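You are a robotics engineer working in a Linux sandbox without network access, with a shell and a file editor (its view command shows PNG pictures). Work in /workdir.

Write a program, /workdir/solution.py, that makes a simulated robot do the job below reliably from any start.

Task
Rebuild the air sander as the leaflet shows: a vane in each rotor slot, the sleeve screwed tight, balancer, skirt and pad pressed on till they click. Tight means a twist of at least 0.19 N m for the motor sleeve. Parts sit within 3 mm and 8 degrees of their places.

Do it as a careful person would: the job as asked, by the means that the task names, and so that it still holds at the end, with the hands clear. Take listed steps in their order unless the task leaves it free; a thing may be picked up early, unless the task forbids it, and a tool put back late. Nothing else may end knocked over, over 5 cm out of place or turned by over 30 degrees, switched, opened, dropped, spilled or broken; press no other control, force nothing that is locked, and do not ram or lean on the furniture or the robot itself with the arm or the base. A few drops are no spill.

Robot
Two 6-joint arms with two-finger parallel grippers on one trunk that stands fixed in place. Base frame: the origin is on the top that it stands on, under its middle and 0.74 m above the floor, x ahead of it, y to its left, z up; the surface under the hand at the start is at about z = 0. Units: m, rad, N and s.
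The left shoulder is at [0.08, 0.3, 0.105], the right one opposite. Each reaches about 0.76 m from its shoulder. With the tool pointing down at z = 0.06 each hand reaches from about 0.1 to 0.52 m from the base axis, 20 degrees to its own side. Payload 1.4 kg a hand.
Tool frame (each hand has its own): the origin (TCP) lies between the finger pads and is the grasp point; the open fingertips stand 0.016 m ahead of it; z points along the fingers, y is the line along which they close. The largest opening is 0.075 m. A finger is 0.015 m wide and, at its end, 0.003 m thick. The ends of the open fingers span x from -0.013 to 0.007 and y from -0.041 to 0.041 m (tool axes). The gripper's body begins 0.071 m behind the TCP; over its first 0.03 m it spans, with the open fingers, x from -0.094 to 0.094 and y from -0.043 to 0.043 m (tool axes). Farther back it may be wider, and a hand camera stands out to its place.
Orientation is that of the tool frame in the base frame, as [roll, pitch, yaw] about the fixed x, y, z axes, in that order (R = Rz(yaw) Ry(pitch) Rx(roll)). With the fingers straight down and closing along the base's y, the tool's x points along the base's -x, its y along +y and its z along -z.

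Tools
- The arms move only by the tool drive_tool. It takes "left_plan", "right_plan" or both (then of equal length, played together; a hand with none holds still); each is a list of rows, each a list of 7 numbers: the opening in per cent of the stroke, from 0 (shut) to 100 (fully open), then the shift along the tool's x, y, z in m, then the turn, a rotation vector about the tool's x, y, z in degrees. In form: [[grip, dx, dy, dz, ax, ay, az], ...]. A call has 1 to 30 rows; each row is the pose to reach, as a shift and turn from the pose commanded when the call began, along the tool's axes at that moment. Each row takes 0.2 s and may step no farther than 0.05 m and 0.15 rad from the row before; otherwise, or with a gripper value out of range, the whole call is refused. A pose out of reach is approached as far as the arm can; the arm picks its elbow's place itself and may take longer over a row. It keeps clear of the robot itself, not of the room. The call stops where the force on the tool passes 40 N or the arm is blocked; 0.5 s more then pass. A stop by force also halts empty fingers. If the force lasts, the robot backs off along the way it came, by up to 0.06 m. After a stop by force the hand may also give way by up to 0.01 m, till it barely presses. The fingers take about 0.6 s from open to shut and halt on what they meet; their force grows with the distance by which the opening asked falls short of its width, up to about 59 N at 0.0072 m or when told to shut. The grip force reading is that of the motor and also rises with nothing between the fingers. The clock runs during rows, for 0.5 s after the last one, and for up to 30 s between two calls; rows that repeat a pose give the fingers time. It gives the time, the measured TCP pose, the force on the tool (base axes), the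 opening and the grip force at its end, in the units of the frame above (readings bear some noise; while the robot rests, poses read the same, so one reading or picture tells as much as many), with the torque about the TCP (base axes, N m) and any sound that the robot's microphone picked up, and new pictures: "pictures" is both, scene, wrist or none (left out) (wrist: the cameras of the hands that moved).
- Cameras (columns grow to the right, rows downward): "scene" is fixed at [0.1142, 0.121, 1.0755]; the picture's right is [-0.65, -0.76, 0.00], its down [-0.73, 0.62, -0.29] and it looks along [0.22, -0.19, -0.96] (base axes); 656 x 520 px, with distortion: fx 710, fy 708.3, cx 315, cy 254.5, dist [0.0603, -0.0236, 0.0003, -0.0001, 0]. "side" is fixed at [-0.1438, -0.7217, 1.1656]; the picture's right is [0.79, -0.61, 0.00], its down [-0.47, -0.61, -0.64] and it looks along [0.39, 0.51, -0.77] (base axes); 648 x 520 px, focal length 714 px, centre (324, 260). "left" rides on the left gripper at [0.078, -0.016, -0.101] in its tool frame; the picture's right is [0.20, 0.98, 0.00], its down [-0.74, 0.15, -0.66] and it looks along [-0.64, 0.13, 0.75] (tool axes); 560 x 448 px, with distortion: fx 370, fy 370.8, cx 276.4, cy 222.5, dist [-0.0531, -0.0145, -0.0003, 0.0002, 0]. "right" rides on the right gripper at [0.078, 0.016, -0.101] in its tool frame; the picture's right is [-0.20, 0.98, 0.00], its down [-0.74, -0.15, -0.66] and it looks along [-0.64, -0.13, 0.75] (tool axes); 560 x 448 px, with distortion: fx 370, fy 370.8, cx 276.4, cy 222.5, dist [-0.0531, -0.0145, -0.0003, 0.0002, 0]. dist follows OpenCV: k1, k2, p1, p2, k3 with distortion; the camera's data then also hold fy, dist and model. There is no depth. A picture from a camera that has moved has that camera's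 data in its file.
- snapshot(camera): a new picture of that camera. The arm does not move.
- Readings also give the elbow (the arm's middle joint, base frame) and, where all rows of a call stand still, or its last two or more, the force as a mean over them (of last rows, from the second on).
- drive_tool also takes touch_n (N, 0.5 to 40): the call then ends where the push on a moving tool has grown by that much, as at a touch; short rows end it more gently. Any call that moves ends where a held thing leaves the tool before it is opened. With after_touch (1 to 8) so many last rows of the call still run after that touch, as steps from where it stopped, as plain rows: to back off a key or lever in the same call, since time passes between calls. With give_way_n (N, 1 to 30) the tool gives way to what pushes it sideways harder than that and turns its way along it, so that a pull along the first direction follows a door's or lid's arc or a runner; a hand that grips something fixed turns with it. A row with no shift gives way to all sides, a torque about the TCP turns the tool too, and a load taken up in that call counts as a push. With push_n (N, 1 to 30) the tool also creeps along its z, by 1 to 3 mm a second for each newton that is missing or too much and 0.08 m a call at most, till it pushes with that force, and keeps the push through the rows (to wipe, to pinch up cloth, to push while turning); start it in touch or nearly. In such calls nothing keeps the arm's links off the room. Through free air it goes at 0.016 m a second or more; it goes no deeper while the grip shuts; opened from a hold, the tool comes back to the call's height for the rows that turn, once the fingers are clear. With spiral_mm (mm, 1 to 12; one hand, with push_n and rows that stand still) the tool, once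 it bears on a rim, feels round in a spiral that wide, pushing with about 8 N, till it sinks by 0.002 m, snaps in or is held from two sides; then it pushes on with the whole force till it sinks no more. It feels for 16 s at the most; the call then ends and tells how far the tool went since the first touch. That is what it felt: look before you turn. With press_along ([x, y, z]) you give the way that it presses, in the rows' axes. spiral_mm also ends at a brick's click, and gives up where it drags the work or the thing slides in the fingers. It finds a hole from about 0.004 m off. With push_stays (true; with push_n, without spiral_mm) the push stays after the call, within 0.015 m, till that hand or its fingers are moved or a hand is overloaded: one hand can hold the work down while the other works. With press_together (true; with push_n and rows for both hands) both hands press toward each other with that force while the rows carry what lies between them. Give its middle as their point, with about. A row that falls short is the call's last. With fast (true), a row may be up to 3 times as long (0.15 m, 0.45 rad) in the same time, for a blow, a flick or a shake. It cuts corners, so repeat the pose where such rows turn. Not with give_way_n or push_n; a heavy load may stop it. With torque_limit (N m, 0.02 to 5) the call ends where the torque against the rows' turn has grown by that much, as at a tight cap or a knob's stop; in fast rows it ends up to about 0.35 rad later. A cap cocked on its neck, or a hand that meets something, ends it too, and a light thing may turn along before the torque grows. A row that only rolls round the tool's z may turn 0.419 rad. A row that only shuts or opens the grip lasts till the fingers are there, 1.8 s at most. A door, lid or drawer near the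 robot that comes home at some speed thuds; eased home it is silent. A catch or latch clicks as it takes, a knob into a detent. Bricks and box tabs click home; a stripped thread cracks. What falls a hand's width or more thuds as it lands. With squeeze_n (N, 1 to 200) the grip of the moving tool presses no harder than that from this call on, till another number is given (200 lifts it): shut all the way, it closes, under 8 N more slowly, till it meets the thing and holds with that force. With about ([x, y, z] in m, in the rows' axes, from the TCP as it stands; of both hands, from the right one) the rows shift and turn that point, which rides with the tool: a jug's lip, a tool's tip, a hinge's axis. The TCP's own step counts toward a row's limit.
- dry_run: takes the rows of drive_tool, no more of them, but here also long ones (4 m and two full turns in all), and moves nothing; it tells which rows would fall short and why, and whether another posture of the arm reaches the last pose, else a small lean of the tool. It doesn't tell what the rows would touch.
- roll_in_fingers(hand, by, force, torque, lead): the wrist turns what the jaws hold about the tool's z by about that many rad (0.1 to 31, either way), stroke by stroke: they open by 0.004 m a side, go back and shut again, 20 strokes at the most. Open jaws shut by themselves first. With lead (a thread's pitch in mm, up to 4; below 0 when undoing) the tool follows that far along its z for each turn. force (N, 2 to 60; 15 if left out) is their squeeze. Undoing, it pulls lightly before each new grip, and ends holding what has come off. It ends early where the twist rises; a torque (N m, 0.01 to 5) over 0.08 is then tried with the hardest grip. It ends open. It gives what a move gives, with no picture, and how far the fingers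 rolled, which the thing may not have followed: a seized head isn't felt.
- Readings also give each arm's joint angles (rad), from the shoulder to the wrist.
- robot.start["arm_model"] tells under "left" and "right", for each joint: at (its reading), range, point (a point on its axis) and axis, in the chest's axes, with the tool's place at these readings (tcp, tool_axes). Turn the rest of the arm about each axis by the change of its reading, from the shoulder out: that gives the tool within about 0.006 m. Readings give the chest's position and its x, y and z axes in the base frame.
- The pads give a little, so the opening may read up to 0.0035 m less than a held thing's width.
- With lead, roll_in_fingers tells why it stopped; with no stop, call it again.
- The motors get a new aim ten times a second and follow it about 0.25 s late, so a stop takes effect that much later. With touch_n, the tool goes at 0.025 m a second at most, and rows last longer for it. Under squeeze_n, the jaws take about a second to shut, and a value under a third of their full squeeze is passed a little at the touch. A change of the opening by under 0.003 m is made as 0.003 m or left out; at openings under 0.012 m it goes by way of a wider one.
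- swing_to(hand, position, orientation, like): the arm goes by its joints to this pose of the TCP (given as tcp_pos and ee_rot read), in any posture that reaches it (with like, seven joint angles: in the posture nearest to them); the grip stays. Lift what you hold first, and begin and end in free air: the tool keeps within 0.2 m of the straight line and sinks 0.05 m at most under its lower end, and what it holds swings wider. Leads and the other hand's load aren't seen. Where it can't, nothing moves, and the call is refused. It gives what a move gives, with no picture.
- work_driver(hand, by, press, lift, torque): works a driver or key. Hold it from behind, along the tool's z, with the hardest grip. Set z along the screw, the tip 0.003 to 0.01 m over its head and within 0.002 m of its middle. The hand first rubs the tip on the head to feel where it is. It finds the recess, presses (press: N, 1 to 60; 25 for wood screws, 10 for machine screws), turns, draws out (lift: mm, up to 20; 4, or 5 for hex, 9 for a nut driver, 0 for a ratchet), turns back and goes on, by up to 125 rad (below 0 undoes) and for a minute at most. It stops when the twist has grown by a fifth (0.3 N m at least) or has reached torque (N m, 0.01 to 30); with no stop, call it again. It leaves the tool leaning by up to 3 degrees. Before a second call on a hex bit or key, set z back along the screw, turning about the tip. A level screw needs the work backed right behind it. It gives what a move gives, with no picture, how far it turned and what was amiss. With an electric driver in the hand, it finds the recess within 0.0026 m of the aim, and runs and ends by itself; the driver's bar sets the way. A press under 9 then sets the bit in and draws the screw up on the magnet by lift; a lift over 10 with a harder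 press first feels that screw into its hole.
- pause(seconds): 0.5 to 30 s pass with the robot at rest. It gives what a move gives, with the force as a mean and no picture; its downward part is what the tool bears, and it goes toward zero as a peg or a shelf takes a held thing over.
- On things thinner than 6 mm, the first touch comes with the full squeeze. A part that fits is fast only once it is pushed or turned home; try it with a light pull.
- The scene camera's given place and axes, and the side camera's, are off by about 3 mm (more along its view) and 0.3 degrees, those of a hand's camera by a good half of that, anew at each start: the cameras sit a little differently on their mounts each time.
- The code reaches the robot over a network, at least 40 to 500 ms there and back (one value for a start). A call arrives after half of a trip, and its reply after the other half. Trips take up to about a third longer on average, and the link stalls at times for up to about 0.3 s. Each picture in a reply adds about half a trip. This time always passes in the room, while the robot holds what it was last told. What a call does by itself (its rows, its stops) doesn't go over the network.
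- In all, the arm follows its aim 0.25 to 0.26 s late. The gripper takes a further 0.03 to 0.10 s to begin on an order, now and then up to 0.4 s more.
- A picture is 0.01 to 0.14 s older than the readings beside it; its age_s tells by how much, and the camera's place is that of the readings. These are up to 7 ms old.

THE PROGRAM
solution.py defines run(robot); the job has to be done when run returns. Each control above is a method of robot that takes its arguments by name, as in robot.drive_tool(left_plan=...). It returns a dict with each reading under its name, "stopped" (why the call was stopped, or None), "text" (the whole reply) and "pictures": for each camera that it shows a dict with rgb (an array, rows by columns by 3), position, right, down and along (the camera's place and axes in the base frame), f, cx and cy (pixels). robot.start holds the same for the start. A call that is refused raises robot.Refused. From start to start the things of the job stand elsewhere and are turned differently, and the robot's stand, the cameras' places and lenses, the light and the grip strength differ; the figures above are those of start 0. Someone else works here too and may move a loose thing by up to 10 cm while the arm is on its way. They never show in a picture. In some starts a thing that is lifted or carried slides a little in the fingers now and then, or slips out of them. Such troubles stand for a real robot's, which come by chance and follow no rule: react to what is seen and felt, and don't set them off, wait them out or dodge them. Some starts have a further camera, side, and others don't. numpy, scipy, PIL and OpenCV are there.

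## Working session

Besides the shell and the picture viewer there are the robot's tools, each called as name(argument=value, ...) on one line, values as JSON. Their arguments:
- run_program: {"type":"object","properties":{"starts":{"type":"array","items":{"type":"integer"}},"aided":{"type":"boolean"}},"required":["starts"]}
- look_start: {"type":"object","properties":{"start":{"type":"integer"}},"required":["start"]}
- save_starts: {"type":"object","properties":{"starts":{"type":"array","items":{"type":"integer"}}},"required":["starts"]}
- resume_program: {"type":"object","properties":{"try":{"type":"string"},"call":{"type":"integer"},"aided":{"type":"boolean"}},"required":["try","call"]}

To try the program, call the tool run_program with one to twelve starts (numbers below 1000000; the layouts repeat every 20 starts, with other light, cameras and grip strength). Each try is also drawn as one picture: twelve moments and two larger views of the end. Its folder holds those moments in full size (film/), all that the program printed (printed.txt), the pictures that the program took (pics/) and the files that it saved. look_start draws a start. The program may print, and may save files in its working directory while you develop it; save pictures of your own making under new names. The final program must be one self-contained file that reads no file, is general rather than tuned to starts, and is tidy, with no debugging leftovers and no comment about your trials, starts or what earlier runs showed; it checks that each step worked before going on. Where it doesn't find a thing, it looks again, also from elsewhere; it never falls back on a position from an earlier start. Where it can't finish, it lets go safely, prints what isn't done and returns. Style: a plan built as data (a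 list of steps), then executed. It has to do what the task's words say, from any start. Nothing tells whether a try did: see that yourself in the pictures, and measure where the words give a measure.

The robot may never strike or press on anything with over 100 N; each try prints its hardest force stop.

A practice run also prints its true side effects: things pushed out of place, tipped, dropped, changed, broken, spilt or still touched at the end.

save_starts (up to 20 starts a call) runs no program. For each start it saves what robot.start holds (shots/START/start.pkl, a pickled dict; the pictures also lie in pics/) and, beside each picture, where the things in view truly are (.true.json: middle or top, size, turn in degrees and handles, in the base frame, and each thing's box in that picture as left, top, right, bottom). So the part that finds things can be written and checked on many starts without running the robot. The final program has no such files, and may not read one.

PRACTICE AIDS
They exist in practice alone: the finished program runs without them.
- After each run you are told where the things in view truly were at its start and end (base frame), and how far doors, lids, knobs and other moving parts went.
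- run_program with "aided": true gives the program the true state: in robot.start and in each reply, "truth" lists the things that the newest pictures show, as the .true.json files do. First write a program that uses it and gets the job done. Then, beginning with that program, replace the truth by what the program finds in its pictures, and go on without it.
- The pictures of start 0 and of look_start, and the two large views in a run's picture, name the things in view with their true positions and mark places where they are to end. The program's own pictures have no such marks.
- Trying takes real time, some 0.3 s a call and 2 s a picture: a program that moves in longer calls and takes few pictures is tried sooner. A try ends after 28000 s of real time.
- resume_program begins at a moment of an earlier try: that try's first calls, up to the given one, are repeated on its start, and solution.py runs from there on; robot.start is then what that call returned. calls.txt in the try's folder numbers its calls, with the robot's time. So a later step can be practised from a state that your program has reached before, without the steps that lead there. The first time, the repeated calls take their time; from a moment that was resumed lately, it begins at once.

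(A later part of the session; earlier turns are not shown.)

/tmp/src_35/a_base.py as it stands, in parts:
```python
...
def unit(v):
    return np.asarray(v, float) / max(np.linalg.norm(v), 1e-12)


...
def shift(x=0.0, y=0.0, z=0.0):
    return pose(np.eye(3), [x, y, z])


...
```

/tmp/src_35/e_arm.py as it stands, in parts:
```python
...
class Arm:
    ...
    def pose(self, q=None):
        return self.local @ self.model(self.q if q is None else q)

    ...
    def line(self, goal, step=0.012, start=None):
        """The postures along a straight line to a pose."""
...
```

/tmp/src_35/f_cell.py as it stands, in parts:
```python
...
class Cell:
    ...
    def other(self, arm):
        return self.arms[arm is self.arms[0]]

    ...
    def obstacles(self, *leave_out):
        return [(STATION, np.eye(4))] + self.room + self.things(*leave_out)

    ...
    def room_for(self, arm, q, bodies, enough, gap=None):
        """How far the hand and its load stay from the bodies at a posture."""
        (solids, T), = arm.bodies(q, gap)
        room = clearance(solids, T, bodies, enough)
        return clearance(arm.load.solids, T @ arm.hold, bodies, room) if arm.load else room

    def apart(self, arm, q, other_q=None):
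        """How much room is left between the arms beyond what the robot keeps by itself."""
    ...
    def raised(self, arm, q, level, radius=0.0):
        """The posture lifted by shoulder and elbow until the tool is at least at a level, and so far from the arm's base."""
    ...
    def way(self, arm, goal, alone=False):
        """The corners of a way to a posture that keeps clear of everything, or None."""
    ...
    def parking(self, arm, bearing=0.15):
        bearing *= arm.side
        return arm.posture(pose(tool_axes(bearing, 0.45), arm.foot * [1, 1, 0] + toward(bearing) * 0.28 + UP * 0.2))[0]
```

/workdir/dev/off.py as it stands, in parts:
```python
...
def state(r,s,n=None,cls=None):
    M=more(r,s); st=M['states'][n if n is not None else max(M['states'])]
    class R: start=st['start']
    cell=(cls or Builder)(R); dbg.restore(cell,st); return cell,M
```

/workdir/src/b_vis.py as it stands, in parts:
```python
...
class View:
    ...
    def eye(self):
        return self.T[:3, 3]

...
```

```bash
cd /workdir/dev; ./lg 39 194 112 256 "step \|look \|fit vane\|fit rotor\|align" | cut -c1-170 | head -60; ./lg 39 194 112 330 "step \|look " | grep "fit rotor" | awk 'NR%5==0' | cut -c1-100;  sed -n '/def aim_camera/,/def room_for/p' ../src/f_cell.py; sed -n '/def take/,/def grips/p' ../src/h_hand.py
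```

```text
[117 182s] fit cylinder q=0.62 n=142 at [ -3.06 297.29 11.57] up [ 0.57 -0.11] yaw 0.0 d [-0.17 0.12 0.05 0.49 2.62 -0. ]
[122 187s] fit cylinder q=0.54 n=166 at [ -3.45 297.26 11.74] up [ 0.65 -0.02] yaw 0.0 d [-0.38 -0.01 0.18 -1.6 1.45 0.02]
[124 190s] shut cylinder 39.0 53.2
[126 191s] fit cylinder q=0.60 n=146 at [ -3.61 297.51 33.51] up [-1.14 0.09] yaw 0.0 d [ 0.44 0.24 0.7 -1.16 -28.24 0.09]
[126 191s] hold [ 5.24 0.4 22.44] gap 39.0
[127 194s] ! drive_tool stopped in row 7 (left hand): the held thing left the tool; the commanded pose is now the measured one ['heard: thud', 'stopped in row 7 (left han
[128 195s] FAILED the left arm was stopped: stopped in row 7 (left hand): the held thing left the tool; the commanded pose is now the measured one
[128 195s] === mark 128 failed real 1186
[166 248s] found cylinder 0.62 [-40.61 290.54 11.46] tilt 2.52
[166 248s] sits? cylinder [ 40.53 290.91 77.24] 2.52 False
[166 248s] plan cylinder left direct lean 22 3.16 0.02 [ 0.14 -0.36 2.47 0.73 1.76 0.68] [0.9 0.28 1.55 0.9 1.6 0.15]
[169 257s] fit cylinder q=0.64 n=162 at [-40.08 291.11 11.71] up [0.34 0.21] yaw -0.2 d [ 0.32 0.22 0.26 32.12 -19.58 -4.76]
[169 257s] sight cylinder 0.62 3 4
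[171 259s] fit cylinder q=0.50 n=177 at [-40.44 290.92 12.02] up [0.41 0.21] yaw 0.0 d [-0.34 -0.19 0.31 0.04 1.19 -0. ]
[174 262s] fit cylinder q=0.55 n=176 at [-41.19 290.56 12.37] up [0.57 0.42] yaw 0.0 d [-0.72 -0.31 0.35 -3.66 2.95 0.02]
[176 265s] shut cylinder 38.7 52.5
[178 266s] fit cylinder q=0.48 n=144 at [-40.97 292.11 33.77] up [-1.06 -0.17] yaw 0.1 d [ 0.99 1.1 -0.5 11.41 -19.72 0.25]
[178 266s] hold [ 3.82 0.45 23.54] gap 38.7
[180 283s] === mark 180 cylinder above real 1336
[182 283s] fit cylinder q=0.55 n=226 at [ 1.66 2.95 148.95] up [-0.41 -0.67] yaw -90.0 d [-0.44 0.92 -2.04 9.46 -2.9 0.02]
[182 283s] fit rear plate q=0.55 n=195 at [-0.11 -0.34 73.44] up [ 0.44 -0.53] yaw -15.6 d [ 0.1 -0.11 -0.06 1.37 1.04 -0.04]
[185 286s] fit cylinder q=0.58 n=227 at [ -0.57 0.01 149.36] up [ 0.44 -0.25] yaw -86.3 d [-0.23 0.06 0.19 9.47 -2.09 -0.13]
[185 286s] fit rear plate q=0.58 n=196 at [-0.12 -0.31 73.4 ] up [ 0.48 -0.55] yaw -15.6 d [ 0. 0.02 -0.04 0.45 0.86 0.07]
[188 290s] fit cylinder q=0.60 n=203 at [-0.73 -0.22 90.75] up [ 0.89 -1.58] yaw -90.3 d [ 0.19 -0.14 -0.76 21.32 12.07 -0.18]
[188 290s] fit rear plate q=0.58 n=81 at [ 0.01 -0.41 73.51] up [ 0.49 -0.64] yaw -15.6 d [ 0.13 -0.11 0.11 1.6 0.07 -0.21]
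[191 291s] fit cylinder q=0.62 n=203 at [ 0.74 -0.71 93.35] up [ 0.33 -1.45] yaw -91.2 d [-0.2 0.26 0.11 2.95 2.96 0.03]
[191 291s] fit rear plate q=0.64 n=112 at [-0.04 -0.43 73.64] up [ 0.47 -0.66] yaw -15.6 d [-0.05 -0.02 0.13 0.24 -0.25 -0.07]
[194 294s] fit cylinder q=0.63 n=204 at [ 0.58 -0.82 93.59] up [ 0.38 -1.44] yaw -91.0 d [ 0.05 -0.1 0.05 0.83 -0.11 -0.01]
[194 294s] fit rear plate q=0.63 n=115 at [-0.15 -0.43 73.69] up [ 0.48 -0.62] yaw -15.6 d [-0.11 0. 0.05 -0.68 0.11 0.11]
[197 296s] fit cylinder q=0.64 n=203 at [ 0.19 -0.81 93.72] up [ 0.65 -1.51] yaw -90.6 d [ 0.04 -0.03 -0.11 1.44 1.53 0.01]
[197 296s] fit rear plate q=0.61 n=111 at [-0.11 -0.4 73.86] up [ 0.53 -0.62] yaw -15.6 d [0.04 0.04 0.17 0.06 0.9 0.14]
[198 298s] sunk 1.13 [-0.16 18.87 -7.4 1.97 0.83 0.77]
[200 298s] fit cylinder q=0.62 n=203 at [ 0.05 -0.42 90.39] up [ 0.88 -1.82] yaw -90.6 d [ 0.04 -0.02 0.06 -1.17 -1.52 -0.02]
[200 298s] seen [ 0.01 0.16 1.69 31.74 15.51 -10.79]
[200 298s] BLOCKED cylinder
[203 300s] fit cylinder q=0.64 n=204 at [-1.23 -0.35 93.81] up [-0. -0.] yaw -90.2 d [ 0.02 -0.05 -0.09 -3.02 -0.23 0.02]
[203 300s] fit rear plate q=0.58 n=100 at [-0.2 -0.26 73.97] up [ 0.54 -0.59] yaw -15.6 d [-0.09 0.14 0.11 -0.63 0.15 0.12]
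[206 302s] fit cylinder q=0.62 n=204 at [-0.72 -0.07 93.85] up [-0.13 -0.29] yaw -90.7 d [-0.07 0.07 0.04 2.88 1.29 -0.01]
[206 302s] fit rear plate q=0.59 n=97 at [-0.36 -0.11 74.32] up [ 0.54 -0.5 ] yaw -15.6 d [-0.16 0.16 0.35 -1.47 0.06 0.23]
[209 304s] fit cylinder q=0.62 n=203 at [-0.69 -0.1 93.94] up [-0.21 -0.25] yaw -90.7 d [-0.02 0.03 0.08 -0.34 -0. 0. ]
[209 304s] fit rear plate q=0.70 n=87 at [-0.66 0.16 74.74] up [ 0.52 -0.3 ] yaw -15.6 d [-0.3 0.3 0.42 -3.47 -0.46 0.47]
[211 308s] sunk 0.4 [ 2.43 32.71 -7.58 -0.42 1.7 1. ]
[213 308s] fit cylinder q=0.57 n=199 at [-0.94 0.28 89.07] up [ 0.46 -0.97] yaw -90.8 d [-0.1 0.17 -0.14 3.64 3.89 0.01]
[213 308s] seen [ -0.43 0.21 0.37 16.82 8.18 -13.21]
[217 312s] fit cylinder q=0.62 n=319 at [-0.46 -0.24 88.93] up [-0.14 -0.45] yaw -90.8 d [ 0.02 -0.39 0.23 7.89 -2.51 -0.04]
[217 312s] sits? cylinder [0.05 0.31 0.23] 0.47 False
[217 312s] === mark 217 STEP 3 vane real 1443
[217 312s] plan vane left direct lean 33 4.2 0.02 [ 0.29 0.35 1.77 0.8 1. -1.18] [0.9 0.04 1.81 0.68 1.55 0.04]
[221 319s] sight vane 0.62 0 1
[234 333s] shut vane 1.9 53.5
[236 334s] hold [ 5.99 0.44 27.97] gap 1.9
[238 343s] === mark 238 vane above real 1504
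[247 350s] sunk 0.9 [ 1.22 15.71 -0.18 -1.23 1.32 2.21]
[249 350s] seen [ 0.17 0.04 0.51 14.68 23.55 13.62]
[253 353s] vane sits? 2 [(np.float64(0.45), np.float64(0.4)), (np.float64(0.43), np.float64(0.5)), (np.float64(0.37), np.float64(0.6))]
[253 353s] === mark 253 STEP 4 vane real 1540
[253 353s] plan vane right direct lean 33 6.59 0.02 [ 0.85 1.25 0.24 1.21 1.21 -0.67] [ 0.83 0.08 1.78 0.73 1.49 -0.17]
[301 428s] fit rotor q=0.58 n=231 at [-0.29 0.39 80.74] up [-0.25 -0.02] yaw -16.1 d [ -0.02 0.37 -0
[316 440s] fit rotor q=0.61 n=198 at [ 0.34 0.64 80.53] up [-0.64 -0.18] yaw -15.8 d [ 0.02 0.05 -0.
    def aim_camera(self, arm, point, distance, elevation, beside=()):
        """Takes the hand to where its camera sees a point and leaves the other arm room for the postures beside."""
        if arm.opening < STROKE:
            self.set_jaws(arm, STROKE)
        choices = list(itertools.product((0, 0.3, -0.3, 0.6, -0.6, 0.9, -0.9), (0, 0.15, -0.15, -0.3, -0.45),
                                         (0, 0.025, 0.05, 0.08, 0.12), (0.12, 0.3, -0.05)))
        choices.sort(key=lambda c: abs(c[0]) * 0.7 + abs(c[1]) * 2 + c[2] * 12 + abs(c[3] - 0.12))
        poses = []
        for swerve, steeper, farther, below in choices:
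            heading, angle = arm.heading(point) + swerve, elevation + steeper
            R = tool_axes(heading, 0.86 - angle + below)
            eye = point + (distance + farther) * (UP * np.sin(angle) - toward(heading) * np.cos(angle))
            poses.append(pose(R, eye - R @ (arm.mount[:3, 3] * [1, 0, 1])))
        free = (q for q, margin in zip(*arm.posture(np.array(poses)))
                if margin > 0.04 and self.room_for(arm, q, self.obstacles(), 0.016) >= 0.016
                and all(self.apart(arm, q, b) > 0.01 for b in beside))
        for from_afar, postures in enumerate(itertools.tee(itertools.islice(free, 8))):
            if from_afar:
                self.go(arm, self.way(arm, self.parking(arm)))
            for q in postures:
                if self.way(arm, q, alone=not beside):
                    return self.travel(arm, q)
        raise Failed(f"the {arm.hand} camera cannot get a view")

    # Getting about.

    def room_for(self, arm, q, bodies, enough, gap=None):
    def take(self, part, move):
        """Shuts the jaws on a resting part."""
        arm, G, slim = move.arm, move.grasp, part.kind == "vane"
        arm.slide(shift(z=2 * MM) @ part.T @ G)
        spread = spread_of(np.array([1.0, 1.0, 0.9]) * MM, 0.03)
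        for attempt in range(4):
            self.refresh(part, [self.look(arm)], (1.1 if slim else 1.5) * MM, 0.012)
            if not arm.settle(part.T @ G, apply(part.T @ G, [0, 0, TIP]), spread * (1 + attempt)):
                break
        if slim and move.grip.width > 3:
            arm.dip(part.middle(), 4 * MM)
        arm.hold = inv(arm.pose()) @ part.T
        arm.hold[1, 3] = inv(G)[1, 3]
        arm.grip = move.grip
        arm.set_opening(0.0, 6)
        arm.set_opening(0.0, 200)
        dbg.say("shut", part.kind, arm.gap * 1e3, dbg.last[arm.hand + "_grip_force"])  #D
        if not self.grips(arm):
            arm.set_opening(opening(move.grip, move.spare))
            raise Lost(part, "between the jaws")
        arm.load = part

    def grips(self, arm):
```

View /workdir/runs/039_start194/film.png

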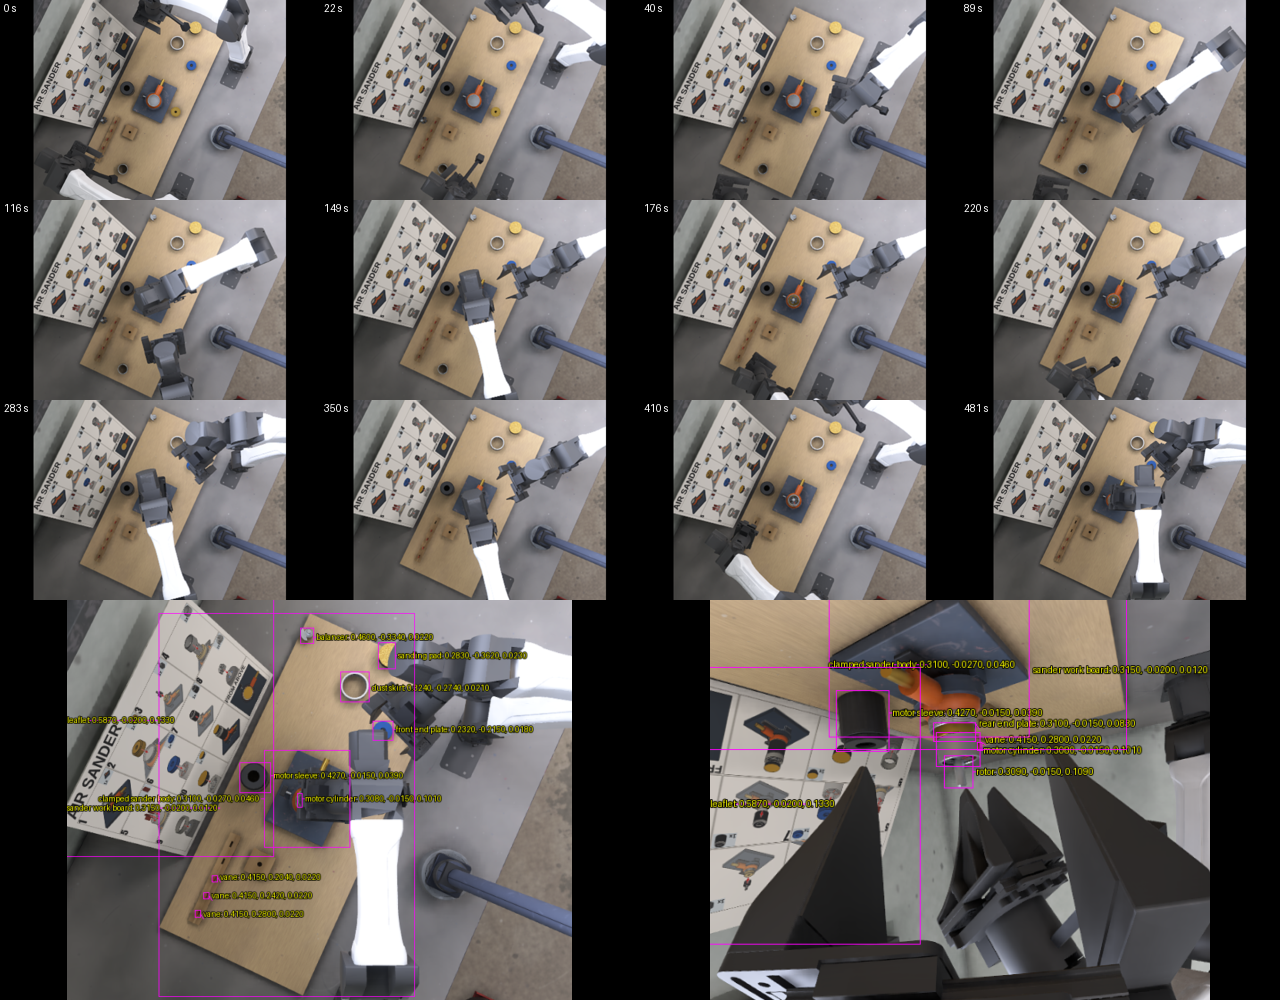

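```bash
cd /workdir/dev; export OMP_NUM_THREADS=1 OPENBLAS_NUM_THREADS=1; cat ../runs/03[49]_start*/log.txt | grep "plan vane" | awk '{print $5, int($9*2)/2}' | sort | uniq -c | tr '\n' ';'; echo; grep "plan vane" ../runs/03[49]_start*/log.txt | awk '$9>5.4' | sed 's/  */ /g;s/.*runs.//' | grep -v start194 | cut -c1-150; cat > t194.py <<'E'
from det import *
cell,M=state(39,194,331); l,r=cell.arms
print(l.q,r.q,cell.apart(l,l.q),cell.apart(r,r.q),l.pose()[:3,3],r.pose()[:3,3])
for a in (l,r):
    for b in (0.15,0.8):
        q=cell.parking(a,b); print(a.hand,b,cell.way(a,q) is not None,cell.way(a,q,alone=True) is not None,round(cell.apart(a,q),3),
           np.round([cell.apart(a,x) for x in np.linspace(a.q,q,9)],3))
    print('up',np.round([cell.apart(a,cell.raised(a,a.q,a.pose()[2,3]+d)) for d in (.02,.04,.08,.12)],3))
    print('swing',np.round([cell.apart(a,a.q+np.eye(6)[0]*a.side*d) for d in (.05,.1,.2,.4)],3))
    for d in (.03,.06,.1):
        try:
            away=unit((a.pose()[:3,3]-cell.other(a).pose()[:3,3])*[1,1,0])
            p=a.line(shift(*away*d)@a.pose()); print('away',d,round(cell.apart(a,p[-1]),3),round(cell.room_for(a,p[-1],cell.obstacles(),.05),3))
        except Failed as e: print(e)
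E
timeout 300 python3 t194.py; sed -n '/def line/,/def settle/p' ../src/e_arm.py
```

```text
     17 left 4;     25 left 4.5;     35 left 5;     23 left 5.5;      9 left 6;      8 left 6.5;      2 left 7;      2 left 7.5;      2 left 8;      1 right 6.5;
034_start127/log.txt:[183 272s] plan vane left direct lean 33 5.79 0.02 [-0.06 0.57 1.45 1.16 0.99 -1.74] [ 0.47 0.08 1.75 0.92 1.12 -0.91]
034_start127/log.txt:[264 394s] plan vane left direct lean 33 5.92 0.02 [0.06 0.57 1.45 1.17 2.14 1.55] [0.81 0.19 1.6 1.12 2.08 1.05]
034_start135/log.txt:[206 310s] plan vane left direct lean 33 6.09 0.02 [ 0.17 0.52 1.51 0.97 0.99 -1.36] [ 0.65 0.43 1.28 1.16 1.02 -1.13]
034_start135/log.txt:[377 534s] plan vane left direct lean 33 5.61 0.02 [-0.02 0.54 1.49 1.1 0.99 -1.58] [0.94 0.32 1.44 0.97 1.99 0.82]
034_start160/log.txt:[379 467s] plan vane left direct lean 33 6.96 0.02 [-0.08 0.52 1.51 1.1 1.04 -1.74] [ 0.68 0.51 1.15 1.26 1.03 -1.37]
034_start161/log.txt:[214 370s] plan vane left direct lean 33 5.93 0.02 [ 0.04 0.58 1.43 1.13 0.97 -1.53] [ 0.54 0.28 1.51 1.09 1.04 -1.02]
034_start161/log.txt:[267 463s] plan vane left direct lean 33 5.51 0.02 [-0.05 0.61 1.4 1.21 0.97 -1.64] [ 0.61 0.12 1.73 0.82 1.28 -0.45]
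034_start161/log.txt:[311 528s] plan vane left direct lean 33 6.65 0.02 [-0.14 0.63 1.35 1.28 0.98 -1.75] [0.85 0.25 1.55 1.05 2.02 0.91]
034_start162/log.txt:[197 274s] plan vane left direct lean 33 5.87 0.02 [-0.08 0.45 1.64 1.17 0.99 -1.67] [ 0.47 0.06 1.77 1.12 1.03 -1.09]
034_start162/log.txt:[309 419s] plan vane left direct lean 33 5.42 0.02 [0.05 0.44 1.65 1.16 2.14 1.64] [0.85 0.01 1.82 1.05 2.03 0.92]
034_start163/log.txt:[233 316s] plan vane left direct lean 33 6.06 0.02 [ 0.22 0.35 1.77 0.87 1.06 -1.29] [ 0.73 0.38 1.35 1.26 1.04 -1.28]
034_start164/log.txt:[158 236s] plan vane left direct lean 33 6.06 0.02 [ 0.04 0.51 1.53 1.03 0.96 -1.52] [0.9 0.32 1.43 1.18 2.07 1.25]
034_start164/log.txt:[274 391s] plan vane left direct lean 33 5.79 0.02 [-0.15 0.56 1.45 1.18 0.97 -1.74] [ 0.59 0.13 1.69 0.85 1.13 -0.71]
034_start165/log.txt:[211 259s] plan vane left direct lean 33 6.92 0.02 [ 0.05 0.56 1.46 1.09 0.97 -1.57] [ 0.53 0.39 1.35 1.27 0.98 -1.38]
034_start165/log.txt:[266 328s] plan vane left direct lean 33 5.47 0.02 [-0.05 0.58 1.44 1.17 0.97 -1.68] [0.83 0.15 1.68 0.87 1.91 0.59]
034_start165/log.txt:[295 364s] plan vane left direct lean 33 6.19 0.02 [-0.14 0.6 1.39 1.24 0.98 -1.78] [ 0.59 0.16 1.67 0.88 1.16 -0.72]
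034_start166/log.txt:[181 261s] plan vane left direct lean 33 6.35 0.02 [-0.06 0.52 1.52 1.09 1.02 -1.68] [ 0.45 0.24 1.53 1.22 1.02 -1.43]
034_start167/log.txt:[234 285s] plan vane left direct lean 33 5.74 0.02 [-0.06 0.57 1.45 1.16 0.99 -1.74] [ 0.47 0.08 1.75 0.92 1.12 -0.89]
034_start167/log.txt:[328 405s] plan vane left direct lean 33 5.97 0.02 [0.06 0.57 1.45 1.17 2.14 1.54] [0.81 0.21 1.58 1.15 2.09 1.1 ]
034_start168/log.txt:[190 252s] plan vane left direct lean 33 6.33 0.02 [ 0.05 0.54 1.49 1.07 0.97 -1.53] [ 0.53 0.34 1.41 1.21 0.99 -1.27]
034_start168/log.txt:[277 361s] plan vane left direct lean 33 6.02 0.02 [-0.14 0.59 1.41 1.22 0.98 -1.75] [ 0.59 0.15 1.67 0.88 1.15 -0.7 ]
034_start169/log.txt:[239 438s] plan vane left direct lean 33 5.47 0.02 [-0.06 0.56 1.46 1.15 1.03 -1.62] [ 0.46 0.08 1.73 0.96 1.12 -0.87]
034_start169/log.txt:[341 605s] plan vane left direct lean 33 5.97 0.02 [0.06 0.55 1.47 1.14 2.18 1.67] [0.81 0.13 1.66 1.05 2.1 1.1 ]
039_start171/log.txt:[222 284s] plan vane left direct lean 33 5.72 0.02 [ 0.06 0.58 1.44 1.12 1.01 -1.47] [0.87 0.26 1.52 1.07 2.07 0.99]
039_start171/log.txt:[305 402s] plan vane left direct lean 33 6.61 0.02 [-0.12 0.63 1.36 1.27 1.02 -1.69] [ 0.56 0.27 1.51 1.08 1.09 -0.95]
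039_start171/log.txt:[364 471s] plan vane left direct lean 33 5.47 0.02 [0.09 0.61 1.39 1.24 2.17 1.71] [ 0.68 0.08 1.78 0.75 1.48 -0.12]
039_start176/log.txt:[230 356s] plan vane left direct lean 33 6.21 0.02 [-0.08 0.58 1.43 1.19 0.98 -1.66] [0.79 0.17 1.62 1.12 2.07 1.14]
039_start176/log.txt:[291 458s] plan vane left direct lean 33 5.57 0.02 [0.14 0.6 1.39 1.24 2.12 1.74] [ 0.72 -0.01 1.85 0.81 1.85 0.53]
039_start176/log.txt:[328 507s] plan vane left direct lean 33 5.63 0.02 [0.05 0.57 1.45 1.17 2.13 1.64] [ 0.45 0.08 1.74 0.95 1.09 -0.83]
039_start180/log.txt:[208 373s] plan vane left direct lean 33 7.04 0.02 [ 0.2 0.49 1.57 0.89 1.04 -1.39] [ 0.67 0.53 1.12 1.3 1.03 -1.42]
039_start180/log.txt:[307 544s] plan vane left direct lean 33 5.42 0.02 [ 0.02 0.49 1.55 1.02 1.04 -1.62] [ 0.73 0.28 1.49 0.87 1.2 -0.77]
039_start184/log.txt:[176 266s] plan vane left direct lean 33 5.99 0.02 [ 0.03 0.51 1.53 1.03 0.95 -1.52] [0.9 0.3 1.46 1.14 2.07 1.21]
039_start184/log.txt:[286 422s] plan vane left direct lean 33 5.86 0.02 [-0.15 0.56 1.45 1.18 0.97 -1.74] [ 0.58 0.14 1.67 0.87 1.11 -0.75]
039_start187/log.txt:[203 278s] plan vane left direct lean 33 5.77 0.02 [-0.06 0.57 1.45 1.16 0.99 -1.74] [ 0.47 0.08 1.75 0.92 1.12 -0.9 ]
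039_start187/log.txt:[313 420s] plan vane left direct lean 33 5.92 0.02 [0.06 0.57 1.45 1.17 2.14 1.54] [0.81 0.19 1.59 1.13 2.08 1.05]
039_start189/log.txt:[384 616s] plan vane left direct lean 33 5.92 0.02 [-0.06 0.56 1.46 1.15 1.03 -1.62] [ 0.45 0.18 1.62 1.1 1.06 -1.12]
039_start189/log.txt:[451 722s] plan vane left direct lean 33 5.46 0.02 [-0.16 0.6 1.4 1.23 1.03 -1.73] [ 0.51 -0.01 1.85 0.79 1.27 -0.5 ]
039_start189/log.txt:[513 807s] plan vane left direct lean 33 5.55 0.02 [0.06 0.55 1.47 1.14 2.17 1.67] [0.79 0.06 1.75 0.93 2.04 0.87]
039_start190/log.txt:[306 394s] plan vane left direct lean 33 6.05 0.02 [ 0.05 0.52 1.52 1.04 1. -1.43] [ 0.54 0.34 1.41 1.21 1.01 -1.22]
039_start190/log.txt:[390 514s] plan vane left direct lean 33 5.58 0.02 [-0.14 0.57 1.44 1.19 1.01 -1.65] [0.84 0.11 1.71 0.82 1.93 0.71]
039_start191/log.txt:[189 307s] plan vane left direct lean 33 5.76 0.02 [ 0.06 0.58 1.43 1.13 1.01 -1.48] [0.87 0.27 1.52 1.07 2.07 1. ]
039_start191/log.txt:[306 488s] plan vane left direct lean 33 6.57 0.02 [-0.12 0.63 1.36 1.28 1.02 -1.69] [ 0.56 0.26 1.53 1.05 1.1 -0.91]
039_start191/log.txt:[364 571s] plan vane left direct lean 33 5.45 0.02 [0.09 0.61 1.39 1.24 2.17 1.7 ] [ 0.69 0.08 1.78 0.74 1.51 -0.09]
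039_start192/log.txt:[242 394s] plan vane left direct lean 33 5.6 0.02 [ 0.28 0.6 1.41 0.98 0.99 -1.27] [0.98 0.5 1.21 1.06 1.96 0.74]
039_start192/log.txt:[345 576s] plan vane left direct lean 33 7.05 0.02 [ 0.1 0.57 1.45 1.07 0.97 -1.47] [ 0.72 0.64 0.98 1.29 1.01 -1.13]
039_start192/log.txt:[402 666s] plan vane left direct lean 33 5.42 0.02 [ 0.01 0.58 1.44 1.14 0.97 -1.58] [ 0.81 0.37 1.42 0.83 1.35 -0.33]
039_start193/log.txt:[196 267s] plan vane left direct lean 33 5.58 0.02 [-0.08 0.42 1.67 1.14 1. -1.65] [ 0.49 0.03 1.79 1.1 1.05 -1.06]
[1.13 0.43 1.17 1.47 2.17 1.55] [ 0.25 -0.65  2.23  1.05  0.98 -0.81] 0.002788554098948924 0.0027885540989483967 [-0.03 -0.01  0.16] [-0.09 -0.17  0.16]
left 0.15 False True 0.028 [0.   0.02 0.03 0.03 0.03 0.03 0.03 0.03 0.03]
left 0.8 False True 0.028 [0.   0.03 0.03 0.03 0.03 0.03 0.03 0.03 0.03]
up [-0.    0.   -0.01  0.01]
swing [-0.   -0.   -0.02 -0.03]
away 0.03 0.019 0.006
away 0.06 0.028 0.024
away 0.1 0.028 0.048
right 0.15 False True 0.028 [ 0.    0.01 -0.01  0.01  0.03  0.03  0.03  0.03  0.03]
right 0.8 True True 0.028 [0.   0.01 0.01 0.03 0.03 0.03 0.03 0.03 0.03]
up [ 0.01 -0.    0.01  0.01]
swing [0.01 0.01 0.03 0.02]
away 0.03 0.019 0.05
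away 0.06 0.028 0.05
the right arm cannot reach there
    def line(self, goal, step=0.012, start=None):
        """The postures along a straight line to a pose."""
        T, near = self.pose(start), self.q if start is None else start
        twist = twist_to(goal, T, T[:3, 3])
        n = int(max(np.linalg.norm(twist[:3]) / step, np.linalg.norm(twist[3:]) / 0.1)) + 1
        path, margin = self.posture(np.array([moved(T, twist * (k + 1) / n, T[:3, 3]) for k in range(n)]), near)
        if margin.min() < -0.02:
            raise Failed(f"the {self.hand} arm cannot reach there")
        return path

    def slide(self, goal, step=0.012):
        self.follow(self.line(goal, step))

    def dip(self, point, depth):
        """Lowers a point of the tool until it may touch. The shoulder alone moves, which keeps it on its line."""
        step = np.eye(6)[1] * -depth / self.jacobian(point)[2, 1]
        self.follow(np.linspace(self.q, self.q + step, int(abs(depth) / (3 * MM)) + 2)[1:], free=False)

    def best_step(self, twist, point, weights):
        """The joint step for a small twist of a point. Each joint that moves adds jitter, so few are used."""
        J, wanted = weights @ self.jacobian(point), weights @ twist
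        best = wanted @ wanted, np.zeros(6)
        for choice in range(1, 64):
            used = [j for j in range(6) if choice >> j & 1]
            step = np.zeros(6)
            step[used] = np.linalg.solve(J[:, used].T @ J[:, used] + 30 * np.eye(len(used)), J[:, used].T @ wanted)
            cost = ((J @ step - wanted) ** 2).sum() + ((J[:, used] * JITTER[used]) ** 2).sum() * 0.5
            if cost < best[0] and self.chain.margin(self.q + step) > 0:
                best = cost, step
        return best[1]

    def settle(self, goal, point, spread, tries=5):
```

```bash
cd /workdir; ls src dev; md5sum solution.py /tmp/final_35.py; wc -l src/*
```

```text
dev:
a1.py
a2.py
a3.py
a4.py
a5.py
a6.py
a7.py
a8.py
a9.py
an.py
b1.py
b2.py
c19.pkl
cachev.py
cal.pkl
chk.py
d1.py
d10.py
d11.py
d12.py
d13.py
d14.py
d15.py
d16.py
d17.py
d18.py
d19.py
d2.py
d20.py
d3.py
d4.py
d5.py
d6.py
d7.py
d8.py
d9.py
dbg.py
det.py
dv.py
dw.py
e1.py
e2.py
e3.py
e4.py
e5.py
e6.py
ed.py
ev.py
fc.py
fin
g1.py
g2.py
g3.py
g4.py
g5.py
g6.py
geo.py
kin.py
lg
mk
mo.py
mont.py
o1.txt
o2.txt
o3.txt
o4.txt
off.py
ov.py
ovs.py
p1.py
p2.py
p3.py
p4.py
p5.py
p6.py
qs.py
rows20.pkl
rows26.pkl
rows29.pkl
rows38.pkl
steps.pkl
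t.py
t184.py
t194.py
t2.py
t3.py
t_s.py
t_var.py
vis.py
vs.py
vz.py
why.py
x1.py
x10.py
x11.py
x2.py
x3.py
x4.py
x5.py
x6.py
x7.py
x8.py
x9.py
xlib.py
y1.py
y2.py
y3.py

src:
a_base.py
b_vis.py
c_models.py
d_chain.py
e_arm.py
f_cell.py
g_find.py
h_hand.py
i_build.py
j_run.py
2e0acc2bcc1ad0d4bf6856b825187d21  solution.py
2e0acc2bcc1ad0d4bf6856b825187d21  /tmp/final_35.py
   111 src/a_base.py
   363 src/b_vis.py
   118 src/c_models.py
    68 src/d_chain.py
   204 src/e_arm.py
   250 src/f_cell.py
   319 src/g_find.py
   272 src/h_hand.py
   367 src/i_build.py
    29 src/j_run.py
  2101 total
```

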